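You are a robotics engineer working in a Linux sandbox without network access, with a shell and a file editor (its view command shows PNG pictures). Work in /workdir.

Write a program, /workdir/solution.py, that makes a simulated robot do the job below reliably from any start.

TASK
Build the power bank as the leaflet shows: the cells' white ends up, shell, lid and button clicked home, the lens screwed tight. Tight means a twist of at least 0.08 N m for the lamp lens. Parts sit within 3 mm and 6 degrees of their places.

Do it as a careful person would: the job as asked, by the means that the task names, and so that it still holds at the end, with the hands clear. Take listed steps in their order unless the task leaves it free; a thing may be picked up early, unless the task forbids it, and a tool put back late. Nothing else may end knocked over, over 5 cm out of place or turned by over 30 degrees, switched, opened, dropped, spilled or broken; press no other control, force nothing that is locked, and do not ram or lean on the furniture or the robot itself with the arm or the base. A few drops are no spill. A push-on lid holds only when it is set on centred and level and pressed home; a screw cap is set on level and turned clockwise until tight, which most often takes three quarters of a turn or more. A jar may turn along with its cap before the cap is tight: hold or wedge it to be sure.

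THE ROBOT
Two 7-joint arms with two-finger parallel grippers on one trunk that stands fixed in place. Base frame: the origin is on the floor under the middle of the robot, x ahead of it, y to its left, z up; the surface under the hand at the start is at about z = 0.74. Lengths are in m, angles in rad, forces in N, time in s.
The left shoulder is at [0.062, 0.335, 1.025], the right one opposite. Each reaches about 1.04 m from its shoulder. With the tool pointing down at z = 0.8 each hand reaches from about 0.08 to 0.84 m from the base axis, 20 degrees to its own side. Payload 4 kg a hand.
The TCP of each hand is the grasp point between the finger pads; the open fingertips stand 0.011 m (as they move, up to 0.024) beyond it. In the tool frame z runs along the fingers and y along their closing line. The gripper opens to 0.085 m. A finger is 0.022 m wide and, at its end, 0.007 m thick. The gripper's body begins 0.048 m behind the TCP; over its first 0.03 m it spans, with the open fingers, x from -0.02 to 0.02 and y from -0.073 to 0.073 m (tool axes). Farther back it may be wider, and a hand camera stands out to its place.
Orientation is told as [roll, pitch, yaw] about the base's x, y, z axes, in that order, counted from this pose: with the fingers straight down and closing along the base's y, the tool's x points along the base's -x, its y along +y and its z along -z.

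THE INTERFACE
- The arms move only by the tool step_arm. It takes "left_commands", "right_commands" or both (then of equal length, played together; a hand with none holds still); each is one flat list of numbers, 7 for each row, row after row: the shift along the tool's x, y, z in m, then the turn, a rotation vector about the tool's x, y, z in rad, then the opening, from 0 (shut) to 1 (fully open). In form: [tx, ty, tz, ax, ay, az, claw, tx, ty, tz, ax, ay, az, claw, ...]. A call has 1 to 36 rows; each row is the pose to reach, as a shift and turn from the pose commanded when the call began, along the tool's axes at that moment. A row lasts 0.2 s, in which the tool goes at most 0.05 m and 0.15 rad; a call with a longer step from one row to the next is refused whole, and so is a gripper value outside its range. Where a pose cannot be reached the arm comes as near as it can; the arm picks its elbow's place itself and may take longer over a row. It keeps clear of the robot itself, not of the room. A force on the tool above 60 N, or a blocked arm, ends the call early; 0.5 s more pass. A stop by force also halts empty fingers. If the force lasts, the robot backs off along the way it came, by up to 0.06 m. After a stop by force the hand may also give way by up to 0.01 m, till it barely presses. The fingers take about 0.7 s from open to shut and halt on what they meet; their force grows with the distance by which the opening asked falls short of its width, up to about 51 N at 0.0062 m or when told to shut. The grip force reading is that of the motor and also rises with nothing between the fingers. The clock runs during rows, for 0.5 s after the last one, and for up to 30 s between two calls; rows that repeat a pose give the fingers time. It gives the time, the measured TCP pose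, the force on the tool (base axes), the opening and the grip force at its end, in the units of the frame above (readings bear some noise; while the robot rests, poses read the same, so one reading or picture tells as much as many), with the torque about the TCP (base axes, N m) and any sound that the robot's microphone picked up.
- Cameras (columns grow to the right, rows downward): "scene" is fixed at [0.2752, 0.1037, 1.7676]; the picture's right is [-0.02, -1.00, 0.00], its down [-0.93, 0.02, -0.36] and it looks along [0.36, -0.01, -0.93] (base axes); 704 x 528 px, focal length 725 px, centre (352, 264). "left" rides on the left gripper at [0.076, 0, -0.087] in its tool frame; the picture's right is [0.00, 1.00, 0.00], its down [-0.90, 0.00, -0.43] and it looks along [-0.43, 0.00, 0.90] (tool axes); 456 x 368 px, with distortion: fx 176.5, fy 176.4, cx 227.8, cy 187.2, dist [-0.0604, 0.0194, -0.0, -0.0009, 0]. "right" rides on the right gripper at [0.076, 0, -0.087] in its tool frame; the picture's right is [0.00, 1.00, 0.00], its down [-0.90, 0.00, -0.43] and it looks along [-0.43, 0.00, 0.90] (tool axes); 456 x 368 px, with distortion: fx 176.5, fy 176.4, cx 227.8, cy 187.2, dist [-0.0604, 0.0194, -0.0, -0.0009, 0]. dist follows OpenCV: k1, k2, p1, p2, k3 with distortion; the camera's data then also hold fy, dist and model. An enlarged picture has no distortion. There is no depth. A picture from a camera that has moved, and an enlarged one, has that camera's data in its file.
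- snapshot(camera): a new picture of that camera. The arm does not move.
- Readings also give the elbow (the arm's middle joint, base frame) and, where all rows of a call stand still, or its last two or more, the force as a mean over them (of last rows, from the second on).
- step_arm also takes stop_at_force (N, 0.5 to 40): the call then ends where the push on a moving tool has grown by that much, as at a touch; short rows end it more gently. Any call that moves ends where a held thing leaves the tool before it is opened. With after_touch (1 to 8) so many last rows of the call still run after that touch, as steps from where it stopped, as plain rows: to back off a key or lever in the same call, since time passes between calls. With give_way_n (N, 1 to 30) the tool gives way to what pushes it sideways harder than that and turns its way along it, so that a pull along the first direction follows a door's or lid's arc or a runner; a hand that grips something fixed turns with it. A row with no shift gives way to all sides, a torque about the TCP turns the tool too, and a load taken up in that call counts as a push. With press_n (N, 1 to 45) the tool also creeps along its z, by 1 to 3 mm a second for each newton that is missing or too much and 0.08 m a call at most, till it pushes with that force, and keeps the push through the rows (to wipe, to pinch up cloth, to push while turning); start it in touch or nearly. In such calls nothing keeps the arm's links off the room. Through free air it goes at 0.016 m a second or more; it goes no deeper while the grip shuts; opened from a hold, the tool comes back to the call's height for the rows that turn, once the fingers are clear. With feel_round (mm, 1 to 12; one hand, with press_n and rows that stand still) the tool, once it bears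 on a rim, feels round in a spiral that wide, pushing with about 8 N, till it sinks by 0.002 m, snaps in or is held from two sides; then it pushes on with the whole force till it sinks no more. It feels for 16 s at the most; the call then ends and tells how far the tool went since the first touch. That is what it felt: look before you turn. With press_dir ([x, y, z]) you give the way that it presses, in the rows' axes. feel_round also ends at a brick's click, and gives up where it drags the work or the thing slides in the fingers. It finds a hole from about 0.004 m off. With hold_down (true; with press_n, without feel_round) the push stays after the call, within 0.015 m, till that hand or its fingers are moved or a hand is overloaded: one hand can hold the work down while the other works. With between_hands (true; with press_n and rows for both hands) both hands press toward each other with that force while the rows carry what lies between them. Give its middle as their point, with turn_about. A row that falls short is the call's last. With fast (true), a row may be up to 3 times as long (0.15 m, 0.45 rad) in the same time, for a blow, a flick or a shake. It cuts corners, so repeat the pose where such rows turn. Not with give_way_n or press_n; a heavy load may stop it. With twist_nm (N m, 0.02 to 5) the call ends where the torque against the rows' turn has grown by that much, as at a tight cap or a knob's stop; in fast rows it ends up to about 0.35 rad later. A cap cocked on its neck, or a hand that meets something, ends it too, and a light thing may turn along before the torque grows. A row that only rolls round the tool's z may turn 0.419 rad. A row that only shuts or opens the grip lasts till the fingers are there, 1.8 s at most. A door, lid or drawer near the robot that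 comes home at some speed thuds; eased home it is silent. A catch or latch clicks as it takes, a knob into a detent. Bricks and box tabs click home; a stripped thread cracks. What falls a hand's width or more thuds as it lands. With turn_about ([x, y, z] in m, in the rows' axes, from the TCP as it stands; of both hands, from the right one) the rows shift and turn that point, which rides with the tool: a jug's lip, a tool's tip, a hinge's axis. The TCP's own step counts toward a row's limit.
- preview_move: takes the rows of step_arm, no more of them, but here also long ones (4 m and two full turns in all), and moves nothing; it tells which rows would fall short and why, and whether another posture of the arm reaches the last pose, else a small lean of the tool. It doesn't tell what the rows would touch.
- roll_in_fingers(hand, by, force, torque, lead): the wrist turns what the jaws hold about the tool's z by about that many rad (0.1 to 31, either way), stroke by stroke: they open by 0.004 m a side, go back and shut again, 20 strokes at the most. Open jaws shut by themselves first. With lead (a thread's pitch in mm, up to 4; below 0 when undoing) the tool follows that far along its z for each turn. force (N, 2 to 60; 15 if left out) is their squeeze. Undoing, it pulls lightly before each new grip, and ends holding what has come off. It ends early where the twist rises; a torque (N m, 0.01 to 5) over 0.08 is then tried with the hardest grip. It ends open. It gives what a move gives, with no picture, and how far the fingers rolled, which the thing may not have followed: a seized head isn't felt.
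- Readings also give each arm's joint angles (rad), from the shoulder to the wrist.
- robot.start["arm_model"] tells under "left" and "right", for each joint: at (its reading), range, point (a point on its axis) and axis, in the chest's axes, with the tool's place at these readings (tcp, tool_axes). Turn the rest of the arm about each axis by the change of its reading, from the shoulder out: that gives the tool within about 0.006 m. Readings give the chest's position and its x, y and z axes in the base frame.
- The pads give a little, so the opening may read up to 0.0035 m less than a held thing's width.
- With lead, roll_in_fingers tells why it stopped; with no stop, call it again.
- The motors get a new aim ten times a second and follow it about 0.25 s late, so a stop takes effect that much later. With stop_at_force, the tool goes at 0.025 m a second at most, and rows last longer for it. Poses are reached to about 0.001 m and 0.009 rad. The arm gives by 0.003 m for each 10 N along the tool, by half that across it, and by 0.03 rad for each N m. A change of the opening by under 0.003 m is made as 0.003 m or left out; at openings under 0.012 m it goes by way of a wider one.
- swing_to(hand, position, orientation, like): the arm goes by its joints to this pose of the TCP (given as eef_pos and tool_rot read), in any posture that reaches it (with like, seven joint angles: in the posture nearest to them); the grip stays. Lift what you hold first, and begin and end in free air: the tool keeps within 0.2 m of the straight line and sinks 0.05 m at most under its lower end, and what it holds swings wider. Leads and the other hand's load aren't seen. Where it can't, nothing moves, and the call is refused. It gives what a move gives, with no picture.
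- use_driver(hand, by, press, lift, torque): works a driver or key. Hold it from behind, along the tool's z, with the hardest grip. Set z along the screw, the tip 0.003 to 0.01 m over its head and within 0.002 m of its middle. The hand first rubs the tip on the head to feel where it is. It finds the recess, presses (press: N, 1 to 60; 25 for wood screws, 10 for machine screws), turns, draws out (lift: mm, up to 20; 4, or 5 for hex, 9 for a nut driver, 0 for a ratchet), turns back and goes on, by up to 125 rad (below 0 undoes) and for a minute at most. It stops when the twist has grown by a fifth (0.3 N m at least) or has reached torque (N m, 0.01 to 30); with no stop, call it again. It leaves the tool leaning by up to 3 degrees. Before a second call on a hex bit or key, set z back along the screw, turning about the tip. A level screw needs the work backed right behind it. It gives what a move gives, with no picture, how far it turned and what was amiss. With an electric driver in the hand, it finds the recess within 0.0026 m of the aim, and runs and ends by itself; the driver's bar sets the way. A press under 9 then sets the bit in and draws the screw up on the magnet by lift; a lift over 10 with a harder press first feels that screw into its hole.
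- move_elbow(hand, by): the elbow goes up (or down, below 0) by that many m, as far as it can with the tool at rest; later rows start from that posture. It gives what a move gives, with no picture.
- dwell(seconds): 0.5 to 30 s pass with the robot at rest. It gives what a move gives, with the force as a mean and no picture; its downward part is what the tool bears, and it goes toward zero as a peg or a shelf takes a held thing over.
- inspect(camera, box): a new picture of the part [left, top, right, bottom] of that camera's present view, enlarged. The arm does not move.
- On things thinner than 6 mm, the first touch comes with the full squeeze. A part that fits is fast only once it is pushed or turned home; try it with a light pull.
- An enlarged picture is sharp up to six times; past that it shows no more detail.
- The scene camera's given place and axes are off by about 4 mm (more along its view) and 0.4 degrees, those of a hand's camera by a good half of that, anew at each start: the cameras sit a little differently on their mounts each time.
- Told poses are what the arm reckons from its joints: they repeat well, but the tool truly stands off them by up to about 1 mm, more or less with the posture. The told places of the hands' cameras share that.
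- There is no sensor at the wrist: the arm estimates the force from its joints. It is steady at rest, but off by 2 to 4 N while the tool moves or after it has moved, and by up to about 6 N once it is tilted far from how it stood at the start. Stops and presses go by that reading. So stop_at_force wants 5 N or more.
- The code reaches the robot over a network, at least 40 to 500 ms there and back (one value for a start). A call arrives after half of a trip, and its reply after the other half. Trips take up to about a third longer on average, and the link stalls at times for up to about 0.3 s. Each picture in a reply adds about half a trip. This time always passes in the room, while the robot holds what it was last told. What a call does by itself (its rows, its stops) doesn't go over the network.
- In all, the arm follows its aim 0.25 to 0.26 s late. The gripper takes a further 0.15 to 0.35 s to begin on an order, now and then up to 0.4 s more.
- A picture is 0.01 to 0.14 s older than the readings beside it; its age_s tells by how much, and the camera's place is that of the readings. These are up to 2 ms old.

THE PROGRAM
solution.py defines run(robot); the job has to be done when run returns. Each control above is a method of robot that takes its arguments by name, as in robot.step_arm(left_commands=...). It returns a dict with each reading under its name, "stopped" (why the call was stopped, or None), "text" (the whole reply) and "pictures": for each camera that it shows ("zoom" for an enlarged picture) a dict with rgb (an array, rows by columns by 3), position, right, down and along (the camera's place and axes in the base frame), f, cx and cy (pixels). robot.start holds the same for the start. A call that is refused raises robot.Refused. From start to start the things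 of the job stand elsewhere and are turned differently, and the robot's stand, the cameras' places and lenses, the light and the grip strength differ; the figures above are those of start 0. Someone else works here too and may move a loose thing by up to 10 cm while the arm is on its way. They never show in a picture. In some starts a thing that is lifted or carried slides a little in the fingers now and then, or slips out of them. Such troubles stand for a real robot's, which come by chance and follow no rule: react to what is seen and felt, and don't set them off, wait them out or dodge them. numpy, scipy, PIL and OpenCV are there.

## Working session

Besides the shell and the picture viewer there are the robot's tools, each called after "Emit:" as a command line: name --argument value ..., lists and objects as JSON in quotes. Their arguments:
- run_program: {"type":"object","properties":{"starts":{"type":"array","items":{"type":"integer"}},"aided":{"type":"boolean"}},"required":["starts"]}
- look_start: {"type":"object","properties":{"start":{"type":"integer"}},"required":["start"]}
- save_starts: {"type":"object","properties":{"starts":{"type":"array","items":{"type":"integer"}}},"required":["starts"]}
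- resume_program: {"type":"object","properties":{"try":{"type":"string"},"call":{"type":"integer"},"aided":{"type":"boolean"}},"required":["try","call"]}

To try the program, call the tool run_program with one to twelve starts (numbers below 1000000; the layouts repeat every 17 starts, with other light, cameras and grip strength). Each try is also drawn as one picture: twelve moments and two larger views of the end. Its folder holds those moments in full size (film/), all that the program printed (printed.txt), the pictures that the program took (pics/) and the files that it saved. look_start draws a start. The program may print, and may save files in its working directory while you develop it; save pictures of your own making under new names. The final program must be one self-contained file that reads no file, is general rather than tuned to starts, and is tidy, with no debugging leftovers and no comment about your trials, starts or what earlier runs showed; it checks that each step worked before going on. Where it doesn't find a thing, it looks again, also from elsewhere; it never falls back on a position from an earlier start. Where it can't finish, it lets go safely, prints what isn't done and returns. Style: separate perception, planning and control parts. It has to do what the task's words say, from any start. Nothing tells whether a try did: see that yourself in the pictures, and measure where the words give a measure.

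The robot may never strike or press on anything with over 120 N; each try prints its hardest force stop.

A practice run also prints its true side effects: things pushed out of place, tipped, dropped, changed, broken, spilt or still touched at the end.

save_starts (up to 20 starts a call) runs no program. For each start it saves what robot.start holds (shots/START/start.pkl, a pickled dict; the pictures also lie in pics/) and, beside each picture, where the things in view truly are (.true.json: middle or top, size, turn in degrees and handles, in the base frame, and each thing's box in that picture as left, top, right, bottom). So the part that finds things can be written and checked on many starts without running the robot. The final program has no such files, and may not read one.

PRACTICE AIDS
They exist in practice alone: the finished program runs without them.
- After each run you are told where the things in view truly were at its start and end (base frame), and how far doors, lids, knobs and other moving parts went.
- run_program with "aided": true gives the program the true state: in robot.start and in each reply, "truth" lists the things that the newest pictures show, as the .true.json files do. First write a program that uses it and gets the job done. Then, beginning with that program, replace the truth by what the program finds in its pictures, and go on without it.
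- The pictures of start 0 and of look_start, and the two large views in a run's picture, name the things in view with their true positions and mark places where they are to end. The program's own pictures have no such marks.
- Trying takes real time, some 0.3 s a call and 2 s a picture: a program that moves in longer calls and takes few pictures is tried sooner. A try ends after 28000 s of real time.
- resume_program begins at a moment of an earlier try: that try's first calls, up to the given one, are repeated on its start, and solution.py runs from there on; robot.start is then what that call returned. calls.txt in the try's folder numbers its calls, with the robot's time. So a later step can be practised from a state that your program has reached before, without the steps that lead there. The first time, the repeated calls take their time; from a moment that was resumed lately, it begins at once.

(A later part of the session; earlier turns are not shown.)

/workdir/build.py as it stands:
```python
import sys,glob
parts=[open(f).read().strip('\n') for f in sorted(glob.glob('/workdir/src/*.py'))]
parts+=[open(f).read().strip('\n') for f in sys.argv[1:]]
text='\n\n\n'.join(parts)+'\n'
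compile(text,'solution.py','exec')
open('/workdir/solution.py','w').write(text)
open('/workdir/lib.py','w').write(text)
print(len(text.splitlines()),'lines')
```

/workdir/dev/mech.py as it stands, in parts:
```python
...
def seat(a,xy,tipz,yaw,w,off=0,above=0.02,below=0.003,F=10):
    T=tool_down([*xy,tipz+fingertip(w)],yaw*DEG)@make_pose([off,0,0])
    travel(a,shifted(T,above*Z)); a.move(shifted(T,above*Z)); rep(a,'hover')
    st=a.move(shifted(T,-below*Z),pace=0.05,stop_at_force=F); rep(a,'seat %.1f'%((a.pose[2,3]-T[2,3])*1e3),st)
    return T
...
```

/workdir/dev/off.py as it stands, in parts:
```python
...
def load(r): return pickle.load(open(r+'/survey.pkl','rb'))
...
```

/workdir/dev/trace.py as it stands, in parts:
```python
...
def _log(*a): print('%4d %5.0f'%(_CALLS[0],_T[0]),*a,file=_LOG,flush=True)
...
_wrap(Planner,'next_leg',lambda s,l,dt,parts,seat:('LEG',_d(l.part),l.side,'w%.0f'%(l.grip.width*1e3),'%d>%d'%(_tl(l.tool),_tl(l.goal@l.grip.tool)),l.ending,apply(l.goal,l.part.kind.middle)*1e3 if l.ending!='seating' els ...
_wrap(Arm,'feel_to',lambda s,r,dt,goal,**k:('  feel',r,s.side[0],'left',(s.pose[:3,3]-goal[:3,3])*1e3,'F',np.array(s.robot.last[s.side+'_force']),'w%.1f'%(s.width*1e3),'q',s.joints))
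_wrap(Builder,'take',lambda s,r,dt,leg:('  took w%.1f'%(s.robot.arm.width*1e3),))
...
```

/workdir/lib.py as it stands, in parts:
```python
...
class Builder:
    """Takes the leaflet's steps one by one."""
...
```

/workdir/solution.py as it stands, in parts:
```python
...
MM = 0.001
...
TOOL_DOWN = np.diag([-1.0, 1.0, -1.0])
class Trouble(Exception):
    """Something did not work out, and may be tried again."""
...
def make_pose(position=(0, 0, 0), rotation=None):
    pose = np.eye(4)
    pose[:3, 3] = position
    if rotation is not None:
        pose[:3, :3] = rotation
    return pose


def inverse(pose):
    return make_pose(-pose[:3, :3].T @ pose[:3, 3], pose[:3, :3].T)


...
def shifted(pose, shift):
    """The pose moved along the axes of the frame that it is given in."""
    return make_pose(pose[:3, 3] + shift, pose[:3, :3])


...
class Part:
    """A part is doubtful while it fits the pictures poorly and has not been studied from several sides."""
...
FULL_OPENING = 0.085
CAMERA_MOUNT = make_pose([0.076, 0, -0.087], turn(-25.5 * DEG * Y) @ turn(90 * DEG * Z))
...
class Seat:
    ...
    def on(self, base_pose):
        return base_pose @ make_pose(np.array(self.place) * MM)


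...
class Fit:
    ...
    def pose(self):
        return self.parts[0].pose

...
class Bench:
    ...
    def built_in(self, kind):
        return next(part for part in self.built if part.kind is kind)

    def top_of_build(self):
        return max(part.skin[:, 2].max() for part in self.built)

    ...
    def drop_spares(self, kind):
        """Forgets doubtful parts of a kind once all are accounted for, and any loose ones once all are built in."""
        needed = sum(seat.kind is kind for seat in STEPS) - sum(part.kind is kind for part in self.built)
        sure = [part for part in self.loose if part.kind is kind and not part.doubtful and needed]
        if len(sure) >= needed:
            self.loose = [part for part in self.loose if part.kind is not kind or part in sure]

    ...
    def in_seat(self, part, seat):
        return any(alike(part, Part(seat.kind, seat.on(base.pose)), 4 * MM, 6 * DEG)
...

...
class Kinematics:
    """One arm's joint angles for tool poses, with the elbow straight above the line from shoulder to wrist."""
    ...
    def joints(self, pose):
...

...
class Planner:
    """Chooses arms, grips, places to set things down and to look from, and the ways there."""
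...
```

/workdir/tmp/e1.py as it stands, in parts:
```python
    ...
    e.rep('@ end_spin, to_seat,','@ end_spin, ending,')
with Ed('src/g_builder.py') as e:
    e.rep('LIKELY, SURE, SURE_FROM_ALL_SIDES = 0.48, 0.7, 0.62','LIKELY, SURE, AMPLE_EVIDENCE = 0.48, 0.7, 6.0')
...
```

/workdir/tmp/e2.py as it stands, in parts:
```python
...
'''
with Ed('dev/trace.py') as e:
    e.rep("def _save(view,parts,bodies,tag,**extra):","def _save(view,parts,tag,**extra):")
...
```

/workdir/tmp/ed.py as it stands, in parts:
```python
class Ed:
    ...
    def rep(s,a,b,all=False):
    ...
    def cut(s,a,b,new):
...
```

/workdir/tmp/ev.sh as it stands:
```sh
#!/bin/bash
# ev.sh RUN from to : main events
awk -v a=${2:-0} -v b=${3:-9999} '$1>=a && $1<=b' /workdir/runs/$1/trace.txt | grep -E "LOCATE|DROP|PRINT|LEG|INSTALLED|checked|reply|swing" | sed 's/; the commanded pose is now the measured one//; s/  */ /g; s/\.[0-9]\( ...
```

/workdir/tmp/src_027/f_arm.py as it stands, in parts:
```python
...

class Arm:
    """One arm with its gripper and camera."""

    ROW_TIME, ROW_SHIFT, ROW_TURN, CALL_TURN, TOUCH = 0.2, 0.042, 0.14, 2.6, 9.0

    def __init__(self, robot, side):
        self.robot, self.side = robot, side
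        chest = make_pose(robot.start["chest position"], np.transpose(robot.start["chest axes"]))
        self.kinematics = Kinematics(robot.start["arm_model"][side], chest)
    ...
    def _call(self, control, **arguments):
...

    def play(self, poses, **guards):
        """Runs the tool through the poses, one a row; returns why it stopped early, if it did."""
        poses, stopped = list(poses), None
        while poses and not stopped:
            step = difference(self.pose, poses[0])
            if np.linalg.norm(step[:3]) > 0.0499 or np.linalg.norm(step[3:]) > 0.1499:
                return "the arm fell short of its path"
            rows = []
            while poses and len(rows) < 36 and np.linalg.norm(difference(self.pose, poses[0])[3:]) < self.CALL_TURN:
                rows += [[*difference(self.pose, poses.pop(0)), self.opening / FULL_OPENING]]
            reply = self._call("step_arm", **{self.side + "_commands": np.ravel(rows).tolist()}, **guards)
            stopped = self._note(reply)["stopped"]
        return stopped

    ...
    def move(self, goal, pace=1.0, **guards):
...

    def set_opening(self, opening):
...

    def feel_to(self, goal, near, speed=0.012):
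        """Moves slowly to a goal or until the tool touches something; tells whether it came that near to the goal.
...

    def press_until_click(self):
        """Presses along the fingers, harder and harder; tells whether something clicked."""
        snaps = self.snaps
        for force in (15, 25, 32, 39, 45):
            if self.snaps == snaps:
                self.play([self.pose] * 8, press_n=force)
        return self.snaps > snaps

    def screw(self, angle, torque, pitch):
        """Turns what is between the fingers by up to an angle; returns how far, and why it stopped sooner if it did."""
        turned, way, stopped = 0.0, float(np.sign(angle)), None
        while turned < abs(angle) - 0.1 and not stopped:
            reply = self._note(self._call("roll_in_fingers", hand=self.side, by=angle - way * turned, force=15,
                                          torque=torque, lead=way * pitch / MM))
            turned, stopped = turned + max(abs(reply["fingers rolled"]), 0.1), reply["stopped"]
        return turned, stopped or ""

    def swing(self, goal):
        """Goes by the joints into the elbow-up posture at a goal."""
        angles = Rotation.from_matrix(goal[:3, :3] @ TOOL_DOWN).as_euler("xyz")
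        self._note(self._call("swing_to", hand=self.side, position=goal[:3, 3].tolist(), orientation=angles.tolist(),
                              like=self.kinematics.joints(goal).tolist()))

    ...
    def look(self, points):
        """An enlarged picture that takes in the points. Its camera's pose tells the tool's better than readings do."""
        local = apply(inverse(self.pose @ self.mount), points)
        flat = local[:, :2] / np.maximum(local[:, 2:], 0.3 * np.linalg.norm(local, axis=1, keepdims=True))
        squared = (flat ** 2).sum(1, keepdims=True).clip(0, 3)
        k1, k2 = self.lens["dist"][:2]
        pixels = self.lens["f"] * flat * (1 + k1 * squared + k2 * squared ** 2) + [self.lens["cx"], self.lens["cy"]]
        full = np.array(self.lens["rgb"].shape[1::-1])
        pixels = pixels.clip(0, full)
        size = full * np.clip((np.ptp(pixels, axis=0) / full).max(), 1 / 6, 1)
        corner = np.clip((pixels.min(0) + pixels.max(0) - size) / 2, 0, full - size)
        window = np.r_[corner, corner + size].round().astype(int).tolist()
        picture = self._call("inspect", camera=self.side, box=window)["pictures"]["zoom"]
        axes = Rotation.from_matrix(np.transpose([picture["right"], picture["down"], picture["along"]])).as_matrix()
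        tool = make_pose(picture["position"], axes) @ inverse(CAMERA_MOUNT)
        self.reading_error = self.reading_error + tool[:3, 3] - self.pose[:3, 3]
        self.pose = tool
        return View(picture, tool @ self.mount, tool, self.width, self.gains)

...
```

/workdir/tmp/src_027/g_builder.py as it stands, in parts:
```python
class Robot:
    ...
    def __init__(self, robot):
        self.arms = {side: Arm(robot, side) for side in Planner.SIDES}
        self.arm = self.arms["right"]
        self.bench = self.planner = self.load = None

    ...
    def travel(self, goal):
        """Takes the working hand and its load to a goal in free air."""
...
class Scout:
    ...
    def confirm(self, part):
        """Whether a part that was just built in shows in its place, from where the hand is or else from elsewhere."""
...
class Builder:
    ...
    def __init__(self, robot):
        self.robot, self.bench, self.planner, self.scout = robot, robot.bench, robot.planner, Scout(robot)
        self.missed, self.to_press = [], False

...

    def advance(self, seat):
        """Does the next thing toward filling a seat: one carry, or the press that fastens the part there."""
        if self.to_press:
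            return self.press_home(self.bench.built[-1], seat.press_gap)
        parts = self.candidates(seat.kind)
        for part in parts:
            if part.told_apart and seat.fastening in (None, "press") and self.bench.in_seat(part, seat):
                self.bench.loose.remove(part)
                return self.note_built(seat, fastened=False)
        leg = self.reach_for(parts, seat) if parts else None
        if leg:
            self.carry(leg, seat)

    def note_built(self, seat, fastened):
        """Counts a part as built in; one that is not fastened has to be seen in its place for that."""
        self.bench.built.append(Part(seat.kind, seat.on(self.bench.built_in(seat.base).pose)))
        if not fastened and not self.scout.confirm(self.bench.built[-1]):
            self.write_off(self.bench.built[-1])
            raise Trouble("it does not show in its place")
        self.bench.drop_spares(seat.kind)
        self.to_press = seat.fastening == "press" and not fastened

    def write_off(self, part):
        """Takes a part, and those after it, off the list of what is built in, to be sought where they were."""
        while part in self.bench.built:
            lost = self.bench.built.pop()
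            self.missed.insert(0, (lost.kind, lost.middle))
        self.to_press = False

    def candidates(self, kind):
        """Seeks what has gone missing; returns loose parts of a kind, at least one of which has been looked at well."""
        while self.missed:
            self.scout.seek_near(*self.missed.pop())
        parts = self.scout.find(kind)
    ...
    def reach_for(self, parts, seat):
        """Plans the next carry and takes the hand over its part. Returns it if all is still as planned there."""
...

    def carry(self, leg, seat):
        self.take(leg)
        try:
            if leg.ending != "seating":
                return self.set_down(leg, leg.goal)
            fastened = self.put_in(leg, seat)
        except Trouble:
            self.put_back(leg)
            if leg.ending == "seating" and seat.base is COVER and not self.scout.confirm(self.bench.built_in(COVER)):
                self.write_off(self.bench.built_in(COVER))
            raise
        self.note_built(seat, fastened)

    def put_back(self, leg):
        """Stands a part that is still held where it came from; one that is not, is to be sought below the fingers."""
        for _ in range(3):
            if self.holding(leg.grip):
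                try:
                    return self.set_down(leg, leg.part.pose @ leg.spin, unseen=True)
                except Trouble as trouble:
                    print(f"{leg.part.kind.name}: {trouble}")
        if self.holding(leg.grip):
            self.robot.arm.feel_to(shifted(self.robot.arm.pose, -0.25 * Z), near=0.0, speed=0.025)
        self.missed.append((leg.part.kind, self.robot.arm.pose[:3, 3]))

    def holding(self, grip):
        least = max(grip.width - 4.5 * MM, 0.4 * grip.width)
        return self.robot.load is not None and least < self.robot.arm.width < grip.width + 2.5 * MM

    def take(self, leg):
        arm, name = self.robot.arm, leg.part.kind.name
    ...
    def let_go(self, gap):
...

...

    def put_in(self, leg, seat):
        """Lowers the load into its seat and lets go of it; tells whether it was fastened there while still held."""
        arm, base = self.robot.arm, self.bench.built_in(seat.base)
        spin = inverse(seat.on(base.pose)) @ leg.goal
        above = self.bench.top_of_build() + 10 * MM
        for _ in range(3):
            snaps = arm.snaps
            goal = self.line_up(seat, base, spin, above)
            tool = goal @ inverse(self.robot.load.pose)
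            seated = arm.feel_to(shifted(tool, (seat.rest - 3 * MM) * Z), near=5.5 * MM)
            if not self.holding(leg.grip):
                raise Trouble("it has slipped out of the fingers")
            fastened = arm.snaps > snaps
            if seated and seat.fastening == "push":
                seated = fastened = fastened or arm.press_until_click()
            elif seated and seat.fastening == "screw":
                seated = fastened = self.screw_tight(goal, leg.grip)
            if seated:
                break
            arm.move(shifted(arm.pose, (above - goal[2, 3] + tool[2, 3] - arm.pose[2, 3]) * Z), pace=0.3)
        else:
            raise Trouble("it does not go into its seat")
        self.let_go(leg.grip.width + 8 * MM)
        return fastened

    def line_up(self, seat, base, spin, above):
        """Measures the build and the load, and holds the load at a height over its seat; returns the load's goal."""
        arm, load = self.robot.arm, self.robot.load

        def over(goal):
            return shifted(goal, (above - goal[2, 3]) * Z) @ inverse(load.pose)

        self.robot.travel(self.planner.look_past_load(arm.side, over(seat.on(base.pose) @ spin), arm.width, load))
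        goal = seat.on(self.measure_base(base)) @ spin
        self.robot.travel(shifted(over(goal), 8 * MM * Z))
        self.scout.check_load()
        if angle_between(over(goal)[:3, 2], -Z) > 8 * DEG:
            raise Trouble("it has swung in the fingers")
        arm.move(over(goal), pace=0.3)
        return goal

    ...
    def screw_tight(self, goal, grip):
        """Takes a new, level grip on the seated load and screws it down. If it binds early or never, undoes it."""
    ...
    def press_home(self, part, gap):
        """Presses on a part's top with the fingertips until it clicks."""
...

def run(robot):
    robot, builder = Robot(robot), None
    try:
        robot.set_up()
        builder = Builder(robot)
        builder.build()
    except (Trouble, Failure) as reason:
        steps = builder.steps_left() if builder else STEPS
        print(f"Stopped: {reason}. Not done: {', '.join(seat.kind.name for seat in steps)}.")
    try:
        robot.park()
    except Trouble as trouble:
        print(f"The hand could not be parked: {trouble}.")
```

```bash
cd /workdir/tmp && cat > e8.py <<'EOF'
from ed import Ed
with Ed('src/f_arm.py') as e:
    e.cut('class Arm:','    def play(self','''class Link:
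    """Makes the calls to the robot, and notes when something is heard to snap home in any of them."""

    def __init__(self, robot):
        self.robot, self.start, self.snapped = robot, robot.start, False

    def call(self, control, **arguments):
        try:
            reply = getattr(self.robot, control)(**arguments)
        except self.robot.Refused as refusal:
            raise Trouble(f"{control} was refused: {refusal}") from None
        self.snapped |= "snap" in reply["text"].partition("heard:")[2].partition("\\n")[0]
        return reply


class Arm:
    """One arm with its gripper and camera."""

    ROW_TIME, ROW_SHIFT, ROW_TURN, CALL_TURN, TOUCH = 0.2, 0.042, 0.14, 2.6, 9.0

    def __init__(self, link, side):
        self.link, self.side = link, side
        chest = make_pose(link.start["chest position"], np.transpose(link.start["chest axes"]))
        self.kinematics = Kinematics(link.start["arm_model"][side], chest)
        self.lens = link.start["pictures"][side]
        self.mount, self.gains, self.reading_error = CAMERA_MOUNT, np.ones(3), np.zeros(3)
        self.opening = FULL_OPENING
        self._note(link.start)

    def _note(self, reply):
        rotation = Rotation.from_euler("xyz", reply[self.side + "_tool_rot"]).as_matrix() @ TOOL_DOWN
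        self.pose = make_pose(reply[self.side + "_eef_pos"] + self.reading_error, rotation)
        self.joints, self.width = np.array(reply[self.side + "_joint angles"]), reply[self.side + "_width"]
        return reply

''')
    e.rep('self._call("step_arm"','self.link.call("step_arm"')
    e.rep('self._call("inspect"','self.link.call("inspect"')
    e.cut('    def press_until_click','    def screw(','''    def press_until_click(self):
        """Presses along the fingers, harder and harder until something snaps home, and eases off again.

        The force reading may be a few newtons high, so a last push goes a little past the hardest press.
        """
        for force in (15, 25, 32, 39, 45):
            if not self.link.snapped:
                self.play([self.pose] * 8, press_n=force)
        if not self.link.snapped:
            self.play(self.pose @ make_pose(depth * MM * Z) for depth in (2, 4, 5, 5, 5, 5, 2, 0))
        self.play([self.pose] * 8, press_n=3)

''')
    e.rep('''            reply = self._note(self._call("roll_in_fingers", hand=self.side, by=angle - way * turned, force=15,
                                          torque=torque, lead=way * pitch / MM))''','''            reply = self._note(self.link.call("roll_in_fingers", hand=self.side, by=angle - way * turned, force=15,
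                                              torque=torque, lead=way * pitch / MM))''')
    e.rep('''        self._note(self._call("swing_to", hand=self.side, position=goal[:3, 3].tolist(), orientation=angles.tolist(),
                              like=self.kinematics.joints(goal).tolist()))''','''        self._note(self.link.call("swing_to", hand=self.side, position=goal[:3, 3].tolist(),
                                  orientation=angles.tolist(), like=self.kinematics.joints(goal).tolist()))''')
with Ed('src/g_builder.py') as e:
    e.rep('''        self.arms = {side: Arm(robot, side) for side in Planner.SIDES}
''','''        self.link = Link(robot)
        self.arms = {side: Arm(self.link, side) for side in Planner.SIDES}
''')
    e.rep('self.missed, self.to_press = [], False','self.missed, self.to_press, self.found_in_place = [], False, None')
    e.cut('    def advance(self, seat):','    def write_off(','''    def advance(self, seat):
        """Does the next thing toward filling a seat: one carry, or the press that fastens the part there.

        A part that has fallen into its seat is left there, unless that has been tried and did not do.
        """
        if self.to_press:
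            return self.press_home(self.bench.built[-1], seat.press_gap)
        parts = self.candidates(seat.kind)
        may_stay = self.clicked(seat) or seat.fastening in (None, "press") and seat is not self.found_in_place
        for part in parts:
            if may_stay and part.told_apart and self.bench.in_seat(part, seat):
                self.bench.loose.remove(part)
                self.found_in_place = seat
                return self.note_built(seat)
        leg = self.reach_for(parts, seat) if parts else None
        if leg:
            self.carry(leg, seat)

    def clicked(self, seat):
        """Whether a seat is one that clicks, and has been heard to since a part was last taken up."""
        return seat.fastening in ("push", "press") and self.robot.link.snapped

    def note_built(self, seat):
        """Counts a part as built in; one that is not fastened has to be seen in its place for that."""
        self.bench.built.append(Part(seat.kind, seat.on(self.bench.built_in(seat.base).pose)))
        fastened = seat.fastening == "screw" or self.clicked(seat)
        if not fastened and not self.scout.confirm(self.bench.built[-1]):
            self.write_off(self.bench.built[-1])
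            raise Trouble("it does not show in its place")
        self.bench.drop_spares(seat.kind)
        self.to_press = seat.fastening == "press" and not fastened

''')
    e.rep('''    def carry(self, leg, seat):
        self.take(leg)
''','''    def carry(self, leg, seat):
        self.robot.link.snapped, self.found_in_place = False, None
        self.take(leg)
''')
    e.rep('            fastened = self.put_in(leg, seat)\n','            self.put_in(leg, seat)\n')
    e.rep('        self.note_built(seat, fastened)\n','        self.note_built(seat)\n')
    e.cut('    def put_in(self, leg, seat):','    def line_up(','''    def put_in(self, leg, seat):
        """Lowers the load into its seat, fastens it if that is done while it is held, and lets go of it."""
        arm, base = self.robot.arm, self.bench.built_in(seat.base)
        spin = inverse(seat.on(base.pose)) @ leg.goal
        above = self.bench.top_of_build() + 10 * MM
        for _ in range(3):
            goal = self.line_up(seat, base, spin, above)
            tool = goal @ inverse(self.robot.load.pose)
            seated = arm.feel_to(shifted(tool, (seat.rest - 3 * MM) * Z), near=5.5 * MM)
            if not (self.holding(leg.grip) or self.clicked(seat)):
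                raise Trouble("it has slipped out of the fingers")
            if seated and seat.fastening == "push":
                seated = arm.press_until_click()
            elif seated and seat.fastening == "screw":
                seated = self.screw_tight(goal, leg.grip)
            if seated or self.clicked(seat):
                return self.let_go(leg.grip.width + 8 * MM)
            arm.move(shifted(arm.pose, (above - goal[2, 3] + tool[2, 3] - arm.pose[2, 3]) * Z), pace=0.3)
        raise Trouble("it does not go into its seat")

''')
    e.cut('''        for _ in range(3):
            snaps = arm.snaps
            arm.set_opening(gap)''','def run(robot):','''        for _ in range(3):
            if not self.robot.link.snapped:
                arm.set_opening(gap)
                self.robot.travel(shifted(tool, 8 * MM * Z))
                arm.feel_to(shifted(tool, -2 * MM * Z), near=5 * MM)
                arm.press_until_click()
                arm.move(shifted(tool, Planner.HOVER * Z), pace=0.4)
                arm.set_opening(FULL_OPENING)
        self.to_press = False
        if not self.robot.link.snapped:
            self.write_off(part)
            raise Trouble("it did not click home")


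''')
with Ed('src/f_arm.py') as e:
    e.rep('''        """Presses along the fingers, harder and harder until something snaps home, and eases off again.
''','''        """Presses along the fingers, harder and harder, and eases off again; tells whether something snapped home.
''')
    e.rep('''        self.play([self.pose] * 8, press_n=3)
''','''        self.play([self.pose] * 8, press_n=3)
        return self.link.snapped
''')
with Ed('dev/trace.py') as e:
    e.rep("s.robot.last[s.side+'_force']","s.link.robot.last[s.side+'_force']")
EOF
python3 e8.py; cd ..; python3 build.py; grep -n "_call\|\.snaps" solution.py; awk 'length>120' solution.py; python3 -m pyflakes solution.py 2>&1 | head; grep -n "heard" runs/031_start129/printed.txt | head -3; for f in runs/02[679]*/trace.txt runs/030*/trace.txt; do grep -c "heard: snap" $f; done | sort | uniq -c
```

```text
2171 lines
python3.13: No module named pyflakes
1:start [596.5  30.9 853. ] [-2.0, 0.7, -0.9] 0.0644 None ['heard: snap'] {'cover': ([0.596, 0.031, 0.818], 0), 'board': ([0.596, 0.031, 0.825], 0), 'shell': ([0.596, 0.031, 0.795], 0), 'lid': ([0.596, 0.031, 0.839], 0)}
      1 2
     42 3
```

```bash
cd /workdir && sed -i 's/self.play(\[self.pose\] \* 8, press_n=3)/self.play([self.pose] * 8, press_n=8)/' src/f_arm.py && cat > dev/nopress.py <<'EOF'
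# ---- dev: the first presses on lid and button do nothing; the shell's ladder is capped one step under its click
_SKIP=Counter(); _NOW=[None]
_ph=Builder.press_home
def press_home(self,part,gap):
    _NOW[0]=part.kind.name
    try: return _ph(self,part,gap)
    finally: _NOW[0]=None
Builder.press_home=press_home
_puc=Arm.press_until_click; _play=Arm.play
def press_until_click(self):
    if _NOW[0]:
        _SKIP[_NOW[0]]+=1
        if _SKIP[_NOW[0]]<=6: _log('  skipped press',_NOW[0]); return False
        return _puc(self)
    def play(poses,**k):
        poses=list(poses)
        if k.get('press_n',0)>39: return None
        r=_play(self,poses,**k)
        if not k: _log('  extra push',self.link.snapped,np.array(self.link.robot.last[self.side+'_force']))
        return r
    self.play=play
    try: return _puc(self)
    finally: del self.play
Arm.press_until_click=press_until_click
EOF
python3 build.py dev/trace.py dev/nopress.py
```

```text
2283 lines
```

Emit:
run_program --starts '[129,123,72]' --aided true

```text
start 129: the program ran to its end; ended at 1611 s after 667 calls; force stops 0; side effects: none; picture: runs/034_start129/film.png
truly, at the start (base frame, m): lithium cell middle [0.523, 0.015, 0.778], turned -88.0 degrees; lithium cell middle [0.5, 0.085, 0.778], turned -101.0 degrees; lithium cell middle [0.451, 0.196, 0.772], turned 30.0 degrees; lithium cell middle [0.704, -0.054, 0.778], turned 8.0 degrees; lithium cell middle [0.636, 0.098, 0.778], turned 3.0 degrees; lithium cell middle [0.563, 0.392, 0.749], turned -180.0 degrees; contact cover middle [0.694, 0.126, 0.755], turned 93.0 degrees; charging board middle [0.685, -0.13, 0.759], turned -90.0 degrees; power bank shell middle [0.598, -0.139, 0.774], turned -15.0 degrees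; power bank lid middle [0.525, -0.057, 0.756], turned 179.0 degrees; power button middle [0.515, -0.267, 0.753], turned -95.0 degrees; lamp lens middle [0.5, -0.145, 0.755], turned -67.0 degrees; cell holder middle [0.595, 0.03, 0.756], turned -90.0 degrees; green work mat middle [0.61, 0.03, 0.747], turned -90.0 degrees; power bank leaflet middle [0.879, 0.047, 0.873], turned -92.0 degrees
truly, at the end (base frame, m): lithium cell middle [0.608, 0.006, 0.783], turned -148.0 degrees; lithium cell middle [0.584, 0.03, 0.783], turned -73.0 degrees; lithium cell middle [0.608, 0.03, 0.783], turned 16.0 degrees; lithium cell middle [0.584, 0.006, 0.783], turned 27.0 degrees; lithium cell middle [0.607, 0.054, 0.783], turned -57.0 degrees; lithium cell middle [0.585, 0.054, 0.783], turned -169.0 degrees; contact cover middle [0.596, 0.03, 0.818], turned 91.0 degrees; charging board middle [0.596, 0.031, 0.825], turned -89.0 degrees; power bank shell middle [0.596, 0.03, 0.795], turned 90.0 degrees; power bank lid middle [0.596, 0.03, 0.838], turned -90.0 degrees; power button middle [0.596, 0.003, 0.844], turned 3.0 degrees; lamp lens middle [0.595, 0.053, 0.852], turned -50.0 degrees; mini computer middle [0.492, 0.647, 0.774], turned -90.0 degrees; white plug middle [0.377, 0.619, 0.751], turned -90.0 degrees
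#337 lid: stopped in row 6 (right hand): the held thing left the tool; the commanded pose is now the measured one
#391 lid: it did not click home
#425 lid: it did not click home
#540 button: it did not click home
#597 button: it did not click home
calls 667 sim 1611 cpu 514 elbow-wall 0.23

start 123: the program ran to its end; ended at 6689 s after 2347 calls; force stops 0; side effects: none; picture: runs/034_start123/film.png
truly, at the start (base frame, m): lithium cell middle [0.546, -0.153, 0.778], turned 162.0 degrees; lithium cell middle [0.576, 0.231, 0.778], turned 134.0 degrees; lithium cell middle [0.576, 0.016, 0.778], turned -45.0 degrees; lithium cell middle [0.719, -0.105, 0.778], turned 100.0 degrees; lithium cell middle [0.684, 0.09, 0.778], turned 14.0 degrees; lithium cell middle [0.666, 0.266, 0.778], turned 144.0 degrees; contact cover middle [0.753, 0.06, 0.755], turned 167.0 degrees; charging board middle [0.735, -0.18, 0.759], turned -90.0 degrees; power bank shell middle [0.624, -0.134, 0.774], turned -82.0 degrees; power bank lid middle [0.731, -0.346, 0.756], turned -118.0 degrees; power button middle [0.541, -0.367, 0.747], turned -167.0 degrees; lamp lens middle [0.582, -0.317, 0.755], turned 116.0 degrees; cell holder middle [0.645, -0.02, 0.756], turned -90.0 degrees; green work mat middle [0.66, -0.02, 0.747], turned -90.0 degrees; power bank leaflet middle [0.925, -0.006, 0.873], turned -90.0 degrees
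truly, at the end (base frame, m): lithium cell middle [0.658, -0.02, 0.783], turned 178.0 degrees; lithium cell middle [0.657, 0.004, 0.783], turned 60.0 degrees; lithium cell middle [0.658, -0.044, 0.783], turned 15.0 degrees; lithium cell middle [0.634, -0.044, 0.783], turned 128.0 degrees; lithium cell middle [0.634, -0.02, 0.783], turned 42.0 degrees; lithium cell middle [0.634, 0.004, 0.783], turned 100.0 degrees; contact cover middle [0.646, -0.02, 0.818], turned 90.0 degrees; charging board middle [0.646, -0.02, 0.825], turned -90.0 degrees; power bank shell middle [0.646, -0.02, 0.795], turned 90.0 degrees; power bank lid middle [0.646, -0.02, 0.838], turned -90.0 degrees; power button middle [0.645, -0.047, 0.845], turned 180.0 degrees; lamp lens middle [0.646, 0.003, 0.852], turned 148.0 degrees; mini computer middle [0.542, 0.597, 0.774], turned -90.0 degrees; brown work mat middle [0.43, 0.825, 0.747], turned -90.0 degrees
#338 lid: it did not click home
#372 lid: it did not click home
#528 button: it did not click home
#1145 button: it did not click home
#1627 button: the fingers did not get hold of the button
#2343 button: the fingers did not get hold of the button
#2345 Stopped: the button could not be built in. Not done: button.
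calls 2347 sim 6689 cpu 3011 elbow-wall 0.21

start 72: the program ran to its end; ended at 4890 s after 1830 calls; force stops 0; side effects: none; picture: runs/034_start72/film.png
truly, at the start (base frame, m): lithium cell middle [0.546, -0.153, 0.778], turned 162.0 degrees; lithium cell middle [0.576, 0.231, 0.778], turned 134.0 degrees; lithium cell middle [0.576, 0.016, 0.778], turned -45.0 degrees; lithium cell middle [0.719, -0.105, 0.778], turned 100.0 degrees; lithium cell middle [0.684, 0.09, 0.778], turned 14.0 degrees; lithium cell middle [0.666, 0.266, 0.778], turned 144.0 degrees; contact cover middle [0.753, 0.06, 0.755], turned 167.0 degrees; charging board middle [0.735, -0.18, 0.759], turned -90.0 degrees; power bank shell middle [0.624, -0.134, 0.774], turned -82.0 degrees; power bank lid middle [0.731, -0.346, 0.756], turned -118.0 degrees; power button middle [0.541, -0.367, 0.747], turned -167.0 degrees; lamp lens middle [0.582, -0.317, 0.755], turned 116.0 degrees; cell holder middle [0.645, -0.02, 0.756], turned -90.0 degrees; green work mat middle [0.66, -0.02, 0.747], turned -90.0 degrees; power bank leaflet middle [0.925, -0.006, 0.873], turned -90.0 degrees
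truly, at the end (base frame, m): lithium cell middle [0.657, -0.02, 0.783], turned 177.0 degrees; lithium cell middle [0.657, 0.004, 0.783], turned 58.0 degrees; lithium cell middle [0.635, 0.004, 0.783], turned -60.0 degrees; lithium cell middle [0.657, -0.044, 0.783], turned 170.0 degrees; lithium cell middle [0.634, -0.02, 0.783], turned 41.0 degrees; lithium cell middle [0.634, -0.044, 0.783], turned -171.0 degrees; contact cover middle [0.646, -0.02, 0.818], turned -90.0 degrees; charging board middle [0.646, -0.02, 0.825], turned -90.0 degrees; power bank shell middle [0.645, -0.02, 0.795], turned 90.0 degrees; power bank lid middle [0.645, -0.02, 0.838], turned -90.0 degrees; power button middle [0.645, -0.047, 0.845], turned -91.0 degrees; lamp lens middle [0.646, 0.003, 0.852], turned 153.0 degrees; mini computer middle [0.542, 0.597, 0.774], turned -90.0 degrees; brown work mat middle [0.43, 0.825, 0.747], turned -90.0 degrees
#321 lid: it did not click home
#355 lid: it did not click home
#381 lid: stopped in row 6 (right hand): the held thing left the tool; the commanded pose is now the measured one
#566 button: stopped in row 22 (right hand): the held thing left the tool; the commanded pose is now the measured one
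#651 button: the fingers did not get hold of the button
#705 button: it did not click home
#1178 button: it did not click home
#1826 button: the fingers did not get hold of the button
#1828 Stopped: the button could not be built in. Not done: button.
calls 1830 sim 4890 cpu 2165 elbow-wall 0.13
```

```bash
cd /workdir && python3 build.py
for s in 129 123 72; do grep -E "extra push|press 8 " runs/034_start$s/trace.txt | cut -c1-100; done; tmp/ev.sh 034_start123 500 1200 | grep -v swing | cut -c1-120 | head -50
```

```text
2171 lines
 326   653   press 8 [596.4  31.2 846. ] F [-3.4 -2.   7. ] w56.0
 467   987   press 8 [596.2  30.7 866. ] F [-1.1 -2.8  8.3] w28.0
 663  1598   press 8 [596.2   4.1 875. ] F [ 1.9 -1.6  7.3] w0.0
 299   659   press 8 [645.9 -18.9 827.4] F [-4.9 -1.6  7.3] w56.0
 415   938   press 8 [647.1 -18.8 865.4] F [-0.4 -1.6  8. ] w28.1
 282   569   press 8 [645.9 -18.  822.6] F [-2.7  0.1  8.5] w56.0
 488  1099   press 8 [646.4 -20.8 864.4] F [-1.4  1.2  7.7] w28.4
 510 1202 INSTALLED button
 528 1238 PRINT button: it did not click home
 549 1271 LOCATE button <132> <133> <134> button [647. -47 857] t70 s0.50 e60 err[ 1. -0 12] tilt 0 54s
 560 1326 LOCATE button <135> <136> <137> button [612. -47 779] t75 s0.43 e13 err[-34. -0 -65] tilt 0 45s
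 571 1380 LOCATE button <138> <139> <140> button [646 -49 856] t67 s0.38 e66 err[ 0 -2 11] tilt 0 28s
 620 1503 LEG button [647. -47 857] t70 left w14 50>20 standing [559 -47. 753] c2 2.4s
 626 1521 checked button [647. -47 857] t70 err[ 1. -0 12] tilt 0 doubt GONE
 645 1561 LOCATE button <162> <163> <164> button [647. -47 857] t67 s0.51 e61 err[ 1. -0 12] tilt 0 62s
 656 1616 LOCATE button <165> <166> <167> button [612 -49 784] t99 s0.44 e20 err[-33 -2 -60] tilt 0 52s
 667 1670 LOCATE button <168> <169> <170> button [646 -49 855] t66 s0.38 e66 err[ 0 -2 10] tilt 0 33s
 717 1794 LEG button [647. -47 857] t67 left w14 47>20 standing [559 -47. 753] c2 2.4s
 723 1812 checked button [647. -47 857] t67 err[ 1. -0 12] tilt 0 doubt GONE
 744 1855 LOCATE button <195> <196> <197> button [647 -47 857] t67 s0.47 e61 err[ 1 -0 12] tilt 0 60s
 755 1910 LOCATE button <198> <199> <200> button [647. -48. 853] t110 s0.62 e38 err[ 1. -1. 8] tilt 0 46s
 766 1964 LOCATE button <201> <202> <203> button [646 -47 848] t105 s0.57 e50 err[ 0 -0 3] tilt 0 27s
 816 2084 LEG button [646 -47 848] t16 right w14 16>0 seating c0 0.2s
 819 2091 checked button [646 -47 848] t16 err[ 0 -0 3] tilt 0 doubt GONE
 835 2118 LOCATE button <225> <226> <227> button [646 -48 851] t128 s0.47 e48 err[ 0 -1 6] tilt 0 50s
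 846 2173 LOCATE button <228> <229> <230> button [647 -48 853] t109 s0.61 e38 err[ 1 -1 8] tilt 0 47s
 857 2227 LOCATE button <231> <232> <233> button [646 -48 850] t106 s0.50 e50 err[ 0 -1 5] tilt 0 27s
 910 2353 checked button [646 -48 850] t106 err[ 0 -1 5] tilt 0 doubt GONE
 929 2380 LOCATE button <258> <259> <260> button [667 -68 781] t77 s0.73 e19 err[ 21 -21 -63] tilt 0 47s
 940 2435 LOCATE button <261> <262> <263> button [647 -48 853] t109 s0.60 e38 err[ 1 -1 8] tilt 0 47s
 951 2490 LOCATE button <264> <265> <266> button [644 -46 854] t41 s0.48 e45 err[-1 0 9] tilt 0 30s
 962 2544 LOCATE button <267> <268> <269> button [646 -47 848] t105 s0.56 e49 err[ 0 -0 3] tilt 0 28s
1012 2664 LEG button [646 -47 848] t16 right w14 16>0 seating c0 0.2s
1015 2671 checked button [646 -47 848] t16 err[ 0 -0 3] tilt 0 doubt GONE
1029 2696 LOCATE button <289> <290> <291> button [664 -70. 782] t109 s0.23 e37 err[ 18 -23. -62] tilt 0 29s
1040 2750 LOCATE button <292> <293> <294> button [646 -45 848. ] t97 s0.50 e46 err[0 1 3. ] tilt 0 65s
1051 2805 LOCATE button <295> <296> <297> button [647 -49 856] t79 s0.58 e46 err[ 1 -2 11] tilt 0 53s
1062 2859 LOCATE button <298> <299> <300> button [645 -46 846] t86 s0.54 e21 err[-0 0 1] tilt 0 30s
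1073 2913 LOCATE button <301> <302> <303> 24s
1126 3037 checked button [644 -45 846] t4 err[-1 1 1] tilt 0 doubt 
1127 3037 INSTALLED button
1145 3076 PRINT button: it did not click home
1166 3105 LOCATE button <329> <330> <331> button [646 -47 857] t70 s0.54 e61 err[ 1 -0 12] tilt 0 65s
1177 3161 LOCATE button <332> <333> <334> button [635 -41 867. ] t68 s0.38 e38 err[-9 5 22. ] tilt 0 50s
1188 3215 LOCATE button <335> <336> <337> button [646 -49 854] t62 s0.43 e66 err[ 1 -2 9] tilt 0 33s
```

```bash
cd /workdir && sed -n 52,285p src/c_worldfind.py
```

```text
    def leads(self, kind):
        """Points where there may be a part of this kind that is not known for sure."""
        return ([part.middle for part in self.loose if part.kind is kind and part.doubtful]
                + [spot for spot, kinds in self.puzzles if kind in kinds])

    def within_mat(self, points):
        """How far points are inside the mat's edge, seen from above."""
        return (MAT.high[:2] - np.abs(apply(inverse(self.mat), points)[..., :2])).min(-1)

    def floor(self, points, doubt=0.0):
        return np.where(self.within_mat(points) > -doubt, MAT_TOP, TABLE)

    def settled(self, part, eye):
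        """The part moved along the line of sight just so far that it can be touching the floor."""
        skin, sight = part.skin, part.middle - eye
        gaps = [(skin[:, 2] - self.floor(skin, doubt)).min() for doubt in (4 * MM, -4 * MM)]
        drop = np.clip(0, gaps[0] - part.kind.stand, gaps[1])
        return replace(part, pose=shifted(part.pose, -drop * sight / sight[2]))

    def leaned(self, part, angle):
        """The part tilted outward over the nearest edge of the mat, about the middle of its top."""
        local = apply(inverse(self.mat), part.middle)
        axis = (MAT.high - np.abs(local))[:2].argmin()
        rotation = turn(angle * np.sign(local[axis]) * np.cross(Z, self.mat[:3, axis]))
        pivot = np.r_[part.middle[:2], part.skin[:, 2].max() - 4 * MM]
        return replace(part, pose=make_pose(pivot - rotation @ pivot, rotation) @ part.pose)

    def in_seat(self, part, seat):
        return any(alike(part, Part(seat.kind, seat.on(base.pose)), 4 * MM, 6 * DEG)
                   for base in self.built if base.kind is seat.base and part.kind is seat.kind)

    def has_room(self, part, others, nudge=4 * MM):
        """Whether a part can be where it is, give or take a nudge: in a seat, or clear of the floor and of others."""
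        skin = part.skin
        above_floor = (skin[:, 2] - self.floor(skin, -4 * MM)).min() > -4 * MM - nudge
        return (above_floor and not any(clash(part, other, nudge) for other in others if not other.doubtful)
                or any(self.in_seat(part, seat) for seat in STEPS))

    def from_wall(self, points):
        return SIDE_WALL - apply(inverse(self.mat), points)[..., 0]

    def in_work_area(self, points):
        local = apply(inverse(self.mat), points)[..., :2]
        return ((local > WORK_AREA[0]) & (local < WORK_AREA[1])).all(-1)

    def on_edge(self, part):
        """Whether a part is at the mat's edge, where it may lean."""
        skin = part.skin
        inside = self.within_mat(skin[skin[:, 2] < skin[:, 2].min() + 8 * MM])
        return inside.min() < 4 * MM and inside.max() > -4 * MM


def colour_logs(view, blur):
    return np.log(cv2.GaussianBlur(view.rgb, (0, 0), blur) + 4).transpose(2, 0, 1)


def hues(red, green, blue):
    """Which of the logarithms of colours are of which hue."""
    purple, warm = (blue - green > 0.22) & (red - green > 0.03), (red - green > 0.33) & (red - blue > 0.4)
    greenish = green - red > 0.15
    return {"purple": purple, "warm": warm, "green": greenish, "plain": ~(greenish | purple | warm)}


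def despeckled(mask, size):
    return cv2.morphologyEx(np.uint8(mask), cv2.MORPH_OPEN, np.ones([int(size) | 1] * 2))


def mat_pixels(view):
    """Columns and rows of the largest green area."""
    red, green, blue = colour_logs(view, 1.0)
    mask = (green - red > 0.17) & (green - blue > 0.02) & (view.rgb[..., 1] > 40)
    count, labels, stats, _ = cv2.connectedComponentsWithStats(despeckled(mask, 3))
    return np.argwhere(labels == (1 + stats[1:, cv2.CC_STAT_AREA].argmax() if count > 1 else -1))[:, ::-1]


def white_balance(view):
    """Gains that give the mat its own colour; even ones if too little of it shows."""
    columns, rows = mat_pixels(view).T
    if len(rows) < 1500:
        return np.ones(3)
    gains = MAT_COLOUR / np.median(view.rgb[rows, columns], axis=0)
    return gains / gains.mean()


def find_mat(views):
    """The mat's pose from views that between them show all its edges; None if they do not."""
    points = np.concatenate([np.zeros((0, 3)), *(view.on_plane(mat_pixels(view), MAT_TOP) for view in views)])
    if len(points) == 0:
        return None
    corners = cv2.boxPoints(cv2.minAreaRect(np.float32(points[:, :2])))
    short, long = sorted(np.diff(corners[:3], axis=0), key=np.linalg.norm)
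    if np.abs(np.linalg.norm([long, short], axis=1) - 2 * MAT.high[:2]).max() > 25 * MM:
        return None
    along = long * -np.sign(long[1])
    return make_pose([*corners.mean(0), MAT_TOP], turn(np.arctan2(along[1], along[0]) * Z))


def background(level, mask, blur):
    """The smooth brightness of the surface that fills most of a mask."""
    usual = np.float32(mask & (np.abs(level - np.median(level[mask] if mask.any() else 0)) < 0.25))
    return cv2.GaussianBlur(level * usual, (0, 0), blur) / (cv2.GaussianBlur(usual, (0, 0), blur) + 1e-9)


def colour_masks(view, bench):
    """Where on the bench a view shows each of the colours that parts have."""
    floor = view.on_plane(np.indices(view.size).T, MAT_TOP)
    scale = view.scale(view.on_plane(view.size / 2, MAT_TOP))
    red, green, blue = logs = colour_logs(view, 0.7 * MM * scale)
    level, inside = logs.mean(0), bench.within_mat(floor)
    steep = np.linalg.norm(floor - view.eye, axis=-1) < 1.9 * (view.eye[2] - MAT_TOP)
    usable = steep & bench.in_work_area(floor) & ~view.silhouette([view.fingers, bench.leaflet])
    on_mat = inside > 6 * MM
    contrast = level - np.where(on_mat, background(level, usable & on_mat, 0.02 * scale),
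                                background(level, usable & (inside < -6 * MM), 0.02 * scale))
    hue = hues(red, green, blue)
    masks = {"purple": (hue["purple"], 2), "warm": (hue["warm"], 3),
             "green": (green - red > np.where(inside > -12 * MM, 0.55, 0.25), 2),
             "dark": (hue["plain"] & (contrast < np.where(on_mat, 0.1, -0.5)), 5),
             "pale": (hue["plain"] & (contrast > np.where(on_mat, 0.4, 0.1)), 3),
             "black": (on_mat & (level < cv2.GaussianBlur(level, (0, 0), 4 * MM * scale) - 0.45), 2)}
    return {colour: despeckled(mask & usable, grain * MM * scale) > 0 for colour, (mask, grain) in masks.items()}


def next_blob(view, masks, explained):
    """The most telling patch of colour not yet explained: its mask, its middle, and the kinds large enough to be it."""
    least = {"purple": 25, "warm": 40, "green": 100, "dark": 200, "pale": 40, "black": 7}
    for colour, mask in masks.items():
        count, labels, stats, centres = cv2.connectedComponentsWithStats(np.uint8(mask & ~explained))
        if count > 1:
            best = 1 + stats[1:, cv2.CC_STAT_AREA].argmax()
            area = stats[best, cv2.CC_STAT_AREA] / view.scale(view.on_plane(centres[best], MAT_TOP + 0.02)) ** 2
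            if area > least[colour] * MM ** 2:
                kinds = [kind for kind in KINDS_BY_COLOUR[colour] if area < 6 * kind.radius ** 2]
                return labels == best, centres[best], kinds
    return None


def resting_guesses(view, bench, kind, pixel):
    """For each way that a part can rest: the part with its middle at a pixel, turned every way."""
    by_stand = all(np.linalg.norm(stand.middle - view.on_plane(pixel, MAT_TOP)) < 0.04 for stand in bench.fixtures)
    for top in kind.tops:
        upright = abs(top[2]) > 0.5
        span = 360 / kind.symmetry if upright else 360 if kind.round else 180
        yaws = np.arange(0, span, 15 if upright and kind.round else 6) * DEG
        for raised in {0.0, kind.stand * (top is Z and by_stand)}:
            height = kind.resting(top, 0, np.zeros(3))[2] @ np.r_[kind.middle, 1] + raised
            floor = float(bench.floor(view.on_plane(pixel, MAT_TOP + height)))
            point = np.r_[view.on_plane(pixel, floor + height)[:2], floor + raised]
            yield [Part(kind, kind.resting(top, yaw, point)) for yaw in yaws]


def fit_loose(view, bench, guess):
    """Fits a part that lies flat or, at the mat's edge or where that explains the picture better, leans."""
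    flat = polish([view], [guess], slack((4, 4, 0.25), (0.2, 0.2, 8)))
    on_edge = bench.on_edge(flat.parts[0])
    if flat.support < 0.2 or not on_edge and flat.support > 0.7:
        return flat
    fits = []
    for angle in (0, 12 * DEG) if on_edge else (0,):
        fit = Fit([bench.leaned(flat.parts[0], angle)])
        for height in (3, 1, 0.5):
            fit = refine([view], [bench.settled(fit.parts[0], view.eye)], slack((3, 3, height), 6), reaches=(6, 4, 3))
        fits.append(replace(fit, support=fit.support - (0.03 if on_edge else 0.15)))
    return max(flat, *fits, key=lambda fit: fit.support)


def vetted(views, fit):
    """A fit whose support is cut where little of the part is in sight, or where what is there is not of its hue."""
    part, in_sight, of_hue = fit.parts[0], [], []
    points = part.middle + 0.85 * (part.skin - part.middle)
    for view in views:
        shown = view.shows(points)
        in_sight.append(shown.mean())
        found = hues(*np.log(view.sample("any", view.project(points[::3])).T + 4))
        of_hue.append(np.any([found[hue] for hue in part.kind.hues], axis=0)[shown[::3]])
    of_hue = np.concatenate(of_hue)
    cut = min(max(in_sight) / 0.5, 1) * min(of_hue.sum() / (0.35 * len(of_hue) + 1), 1)
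    return replace(fit, support=fit.support * cut)


def obstacles(views, bench, point):
    """The known parts round a point, less the loose ones that no longer show where they were."""
    return [part for part in views[0].parts if part not in bench.loose or np.linalg.norm(part.middle - point) < 0.15
            and refine([view.without(part) for view in views], [part], slack(2, 2), reaches=(6, 4, 3)).support > 0.45]


def best_possible(fits, bench, others):
    ranked = sorted(fits, key=lambda fit: -fit.evidence)
    return next((fit for fit in ranked if bench.has_room(fit.parts[0], others)), Fit([]))


def identify(view, bench, kinds, point):
    """The fit of a resting part of one of these kinds that best explains the picture round a point."""
    starts = [start for kind in kinds for guesses in resting_guesses(view, bench, kind, view.project(point))
              for start in search([view], guesses, 8 * MM + 0.45 * kind.radius, kind.grain, tries=2)]
    fits = [vetted([view], fit_loose(view, bench, start)) for start in starts]
    return best_possible(fits, bench, obstacles([view], bench, point))


def tumbled_guesses(kind, floor_point):
    """A part above a point, in attitudes some 15 degrees apart that give it all its different looks."""
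    tops = []
    for polar in np.arange(0, 181 if kind.flat else 91, 15) * DEG:
        count = int(23 * np.sin(polar) / kind.symmetry) + 1
        tops += [turn(2 * np.pi / kind.symmetry * k / count * Z) @ turn(polar * Y) @ Z for k in range(count)]
    return [Part(kind, kind.resting(top, yaw, floor_point)) for top in tops for yaw in np.arange(0, 360, 15) * DEG]


def fit_near(views, start, radius):
    """The best fit within a small radius and a small turn of a guess."""
    kind = start.kind
    guesses = [replace(start, pose=start.pose @ kind.turned(vector)) for vector in grid(*[(-6 * DEG, 0, 6 * DEG)] * 3)]
    nearer = search(views, guesses, radius, kind.grain, depths=np.linspace(-1.5, 1.5, 7) * radius, tries=1)
    return vetted(views, refine(views, nearer, slack(4, 8)))


def locate(views, bench, kind, point, radius, hints):
    """The best fit to several views of a part within a radius of a point, in any attitude, on the floor or on top of
    what is there."""
    grain, others = max(kind.radius / 15, radius / 45), obstacles(views, bench, point)
    near = [part for part in others if np.linalg.norm((part.middle - point)[:2]) < radius + part.kind.radius]
    top = max((part.skin[:, 2].max() for part in near), default=0)
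    starts = [*hints, *(start for guesses in resting_guesses(views[0], bench, kind, views[0].project(point))
                        for start in search(views, guesses, radius, grain, tries=3))]
    for level in [float(bench.floor(point))] + ([top] if top > MAT_TOP + 15 * MM else []):
        guesses = tumbled_guesses(kind, np.r_[point[:2], level])
        blanked = [part for part in others if part.middle[2] > level and not part.doubtful and part.kind is not STAND]
        found = search(views, guesses, radius, grain, Z, np.arange(-9 * MM, 22 * MM, 2 * grain), 40, blanked)
        likely = (part for part in found
                  if vetted(views, Fit([part], 1)).support > 0.7 and bench.has_room(part, others, 8 * MM))
        starts += itertools.islice(likely, 8)
    fits = sorted((fit_near(views, start, 2 * grain) for start in starts), key=lambda fit: -fit.evidence)
    fits += [fit_near(views, Part(kind, fit.pose @ kind.turned(np.pi * X)), 4 * grain) for fit in fits[:3]]
    return best_possible(fits, bench, others)
```

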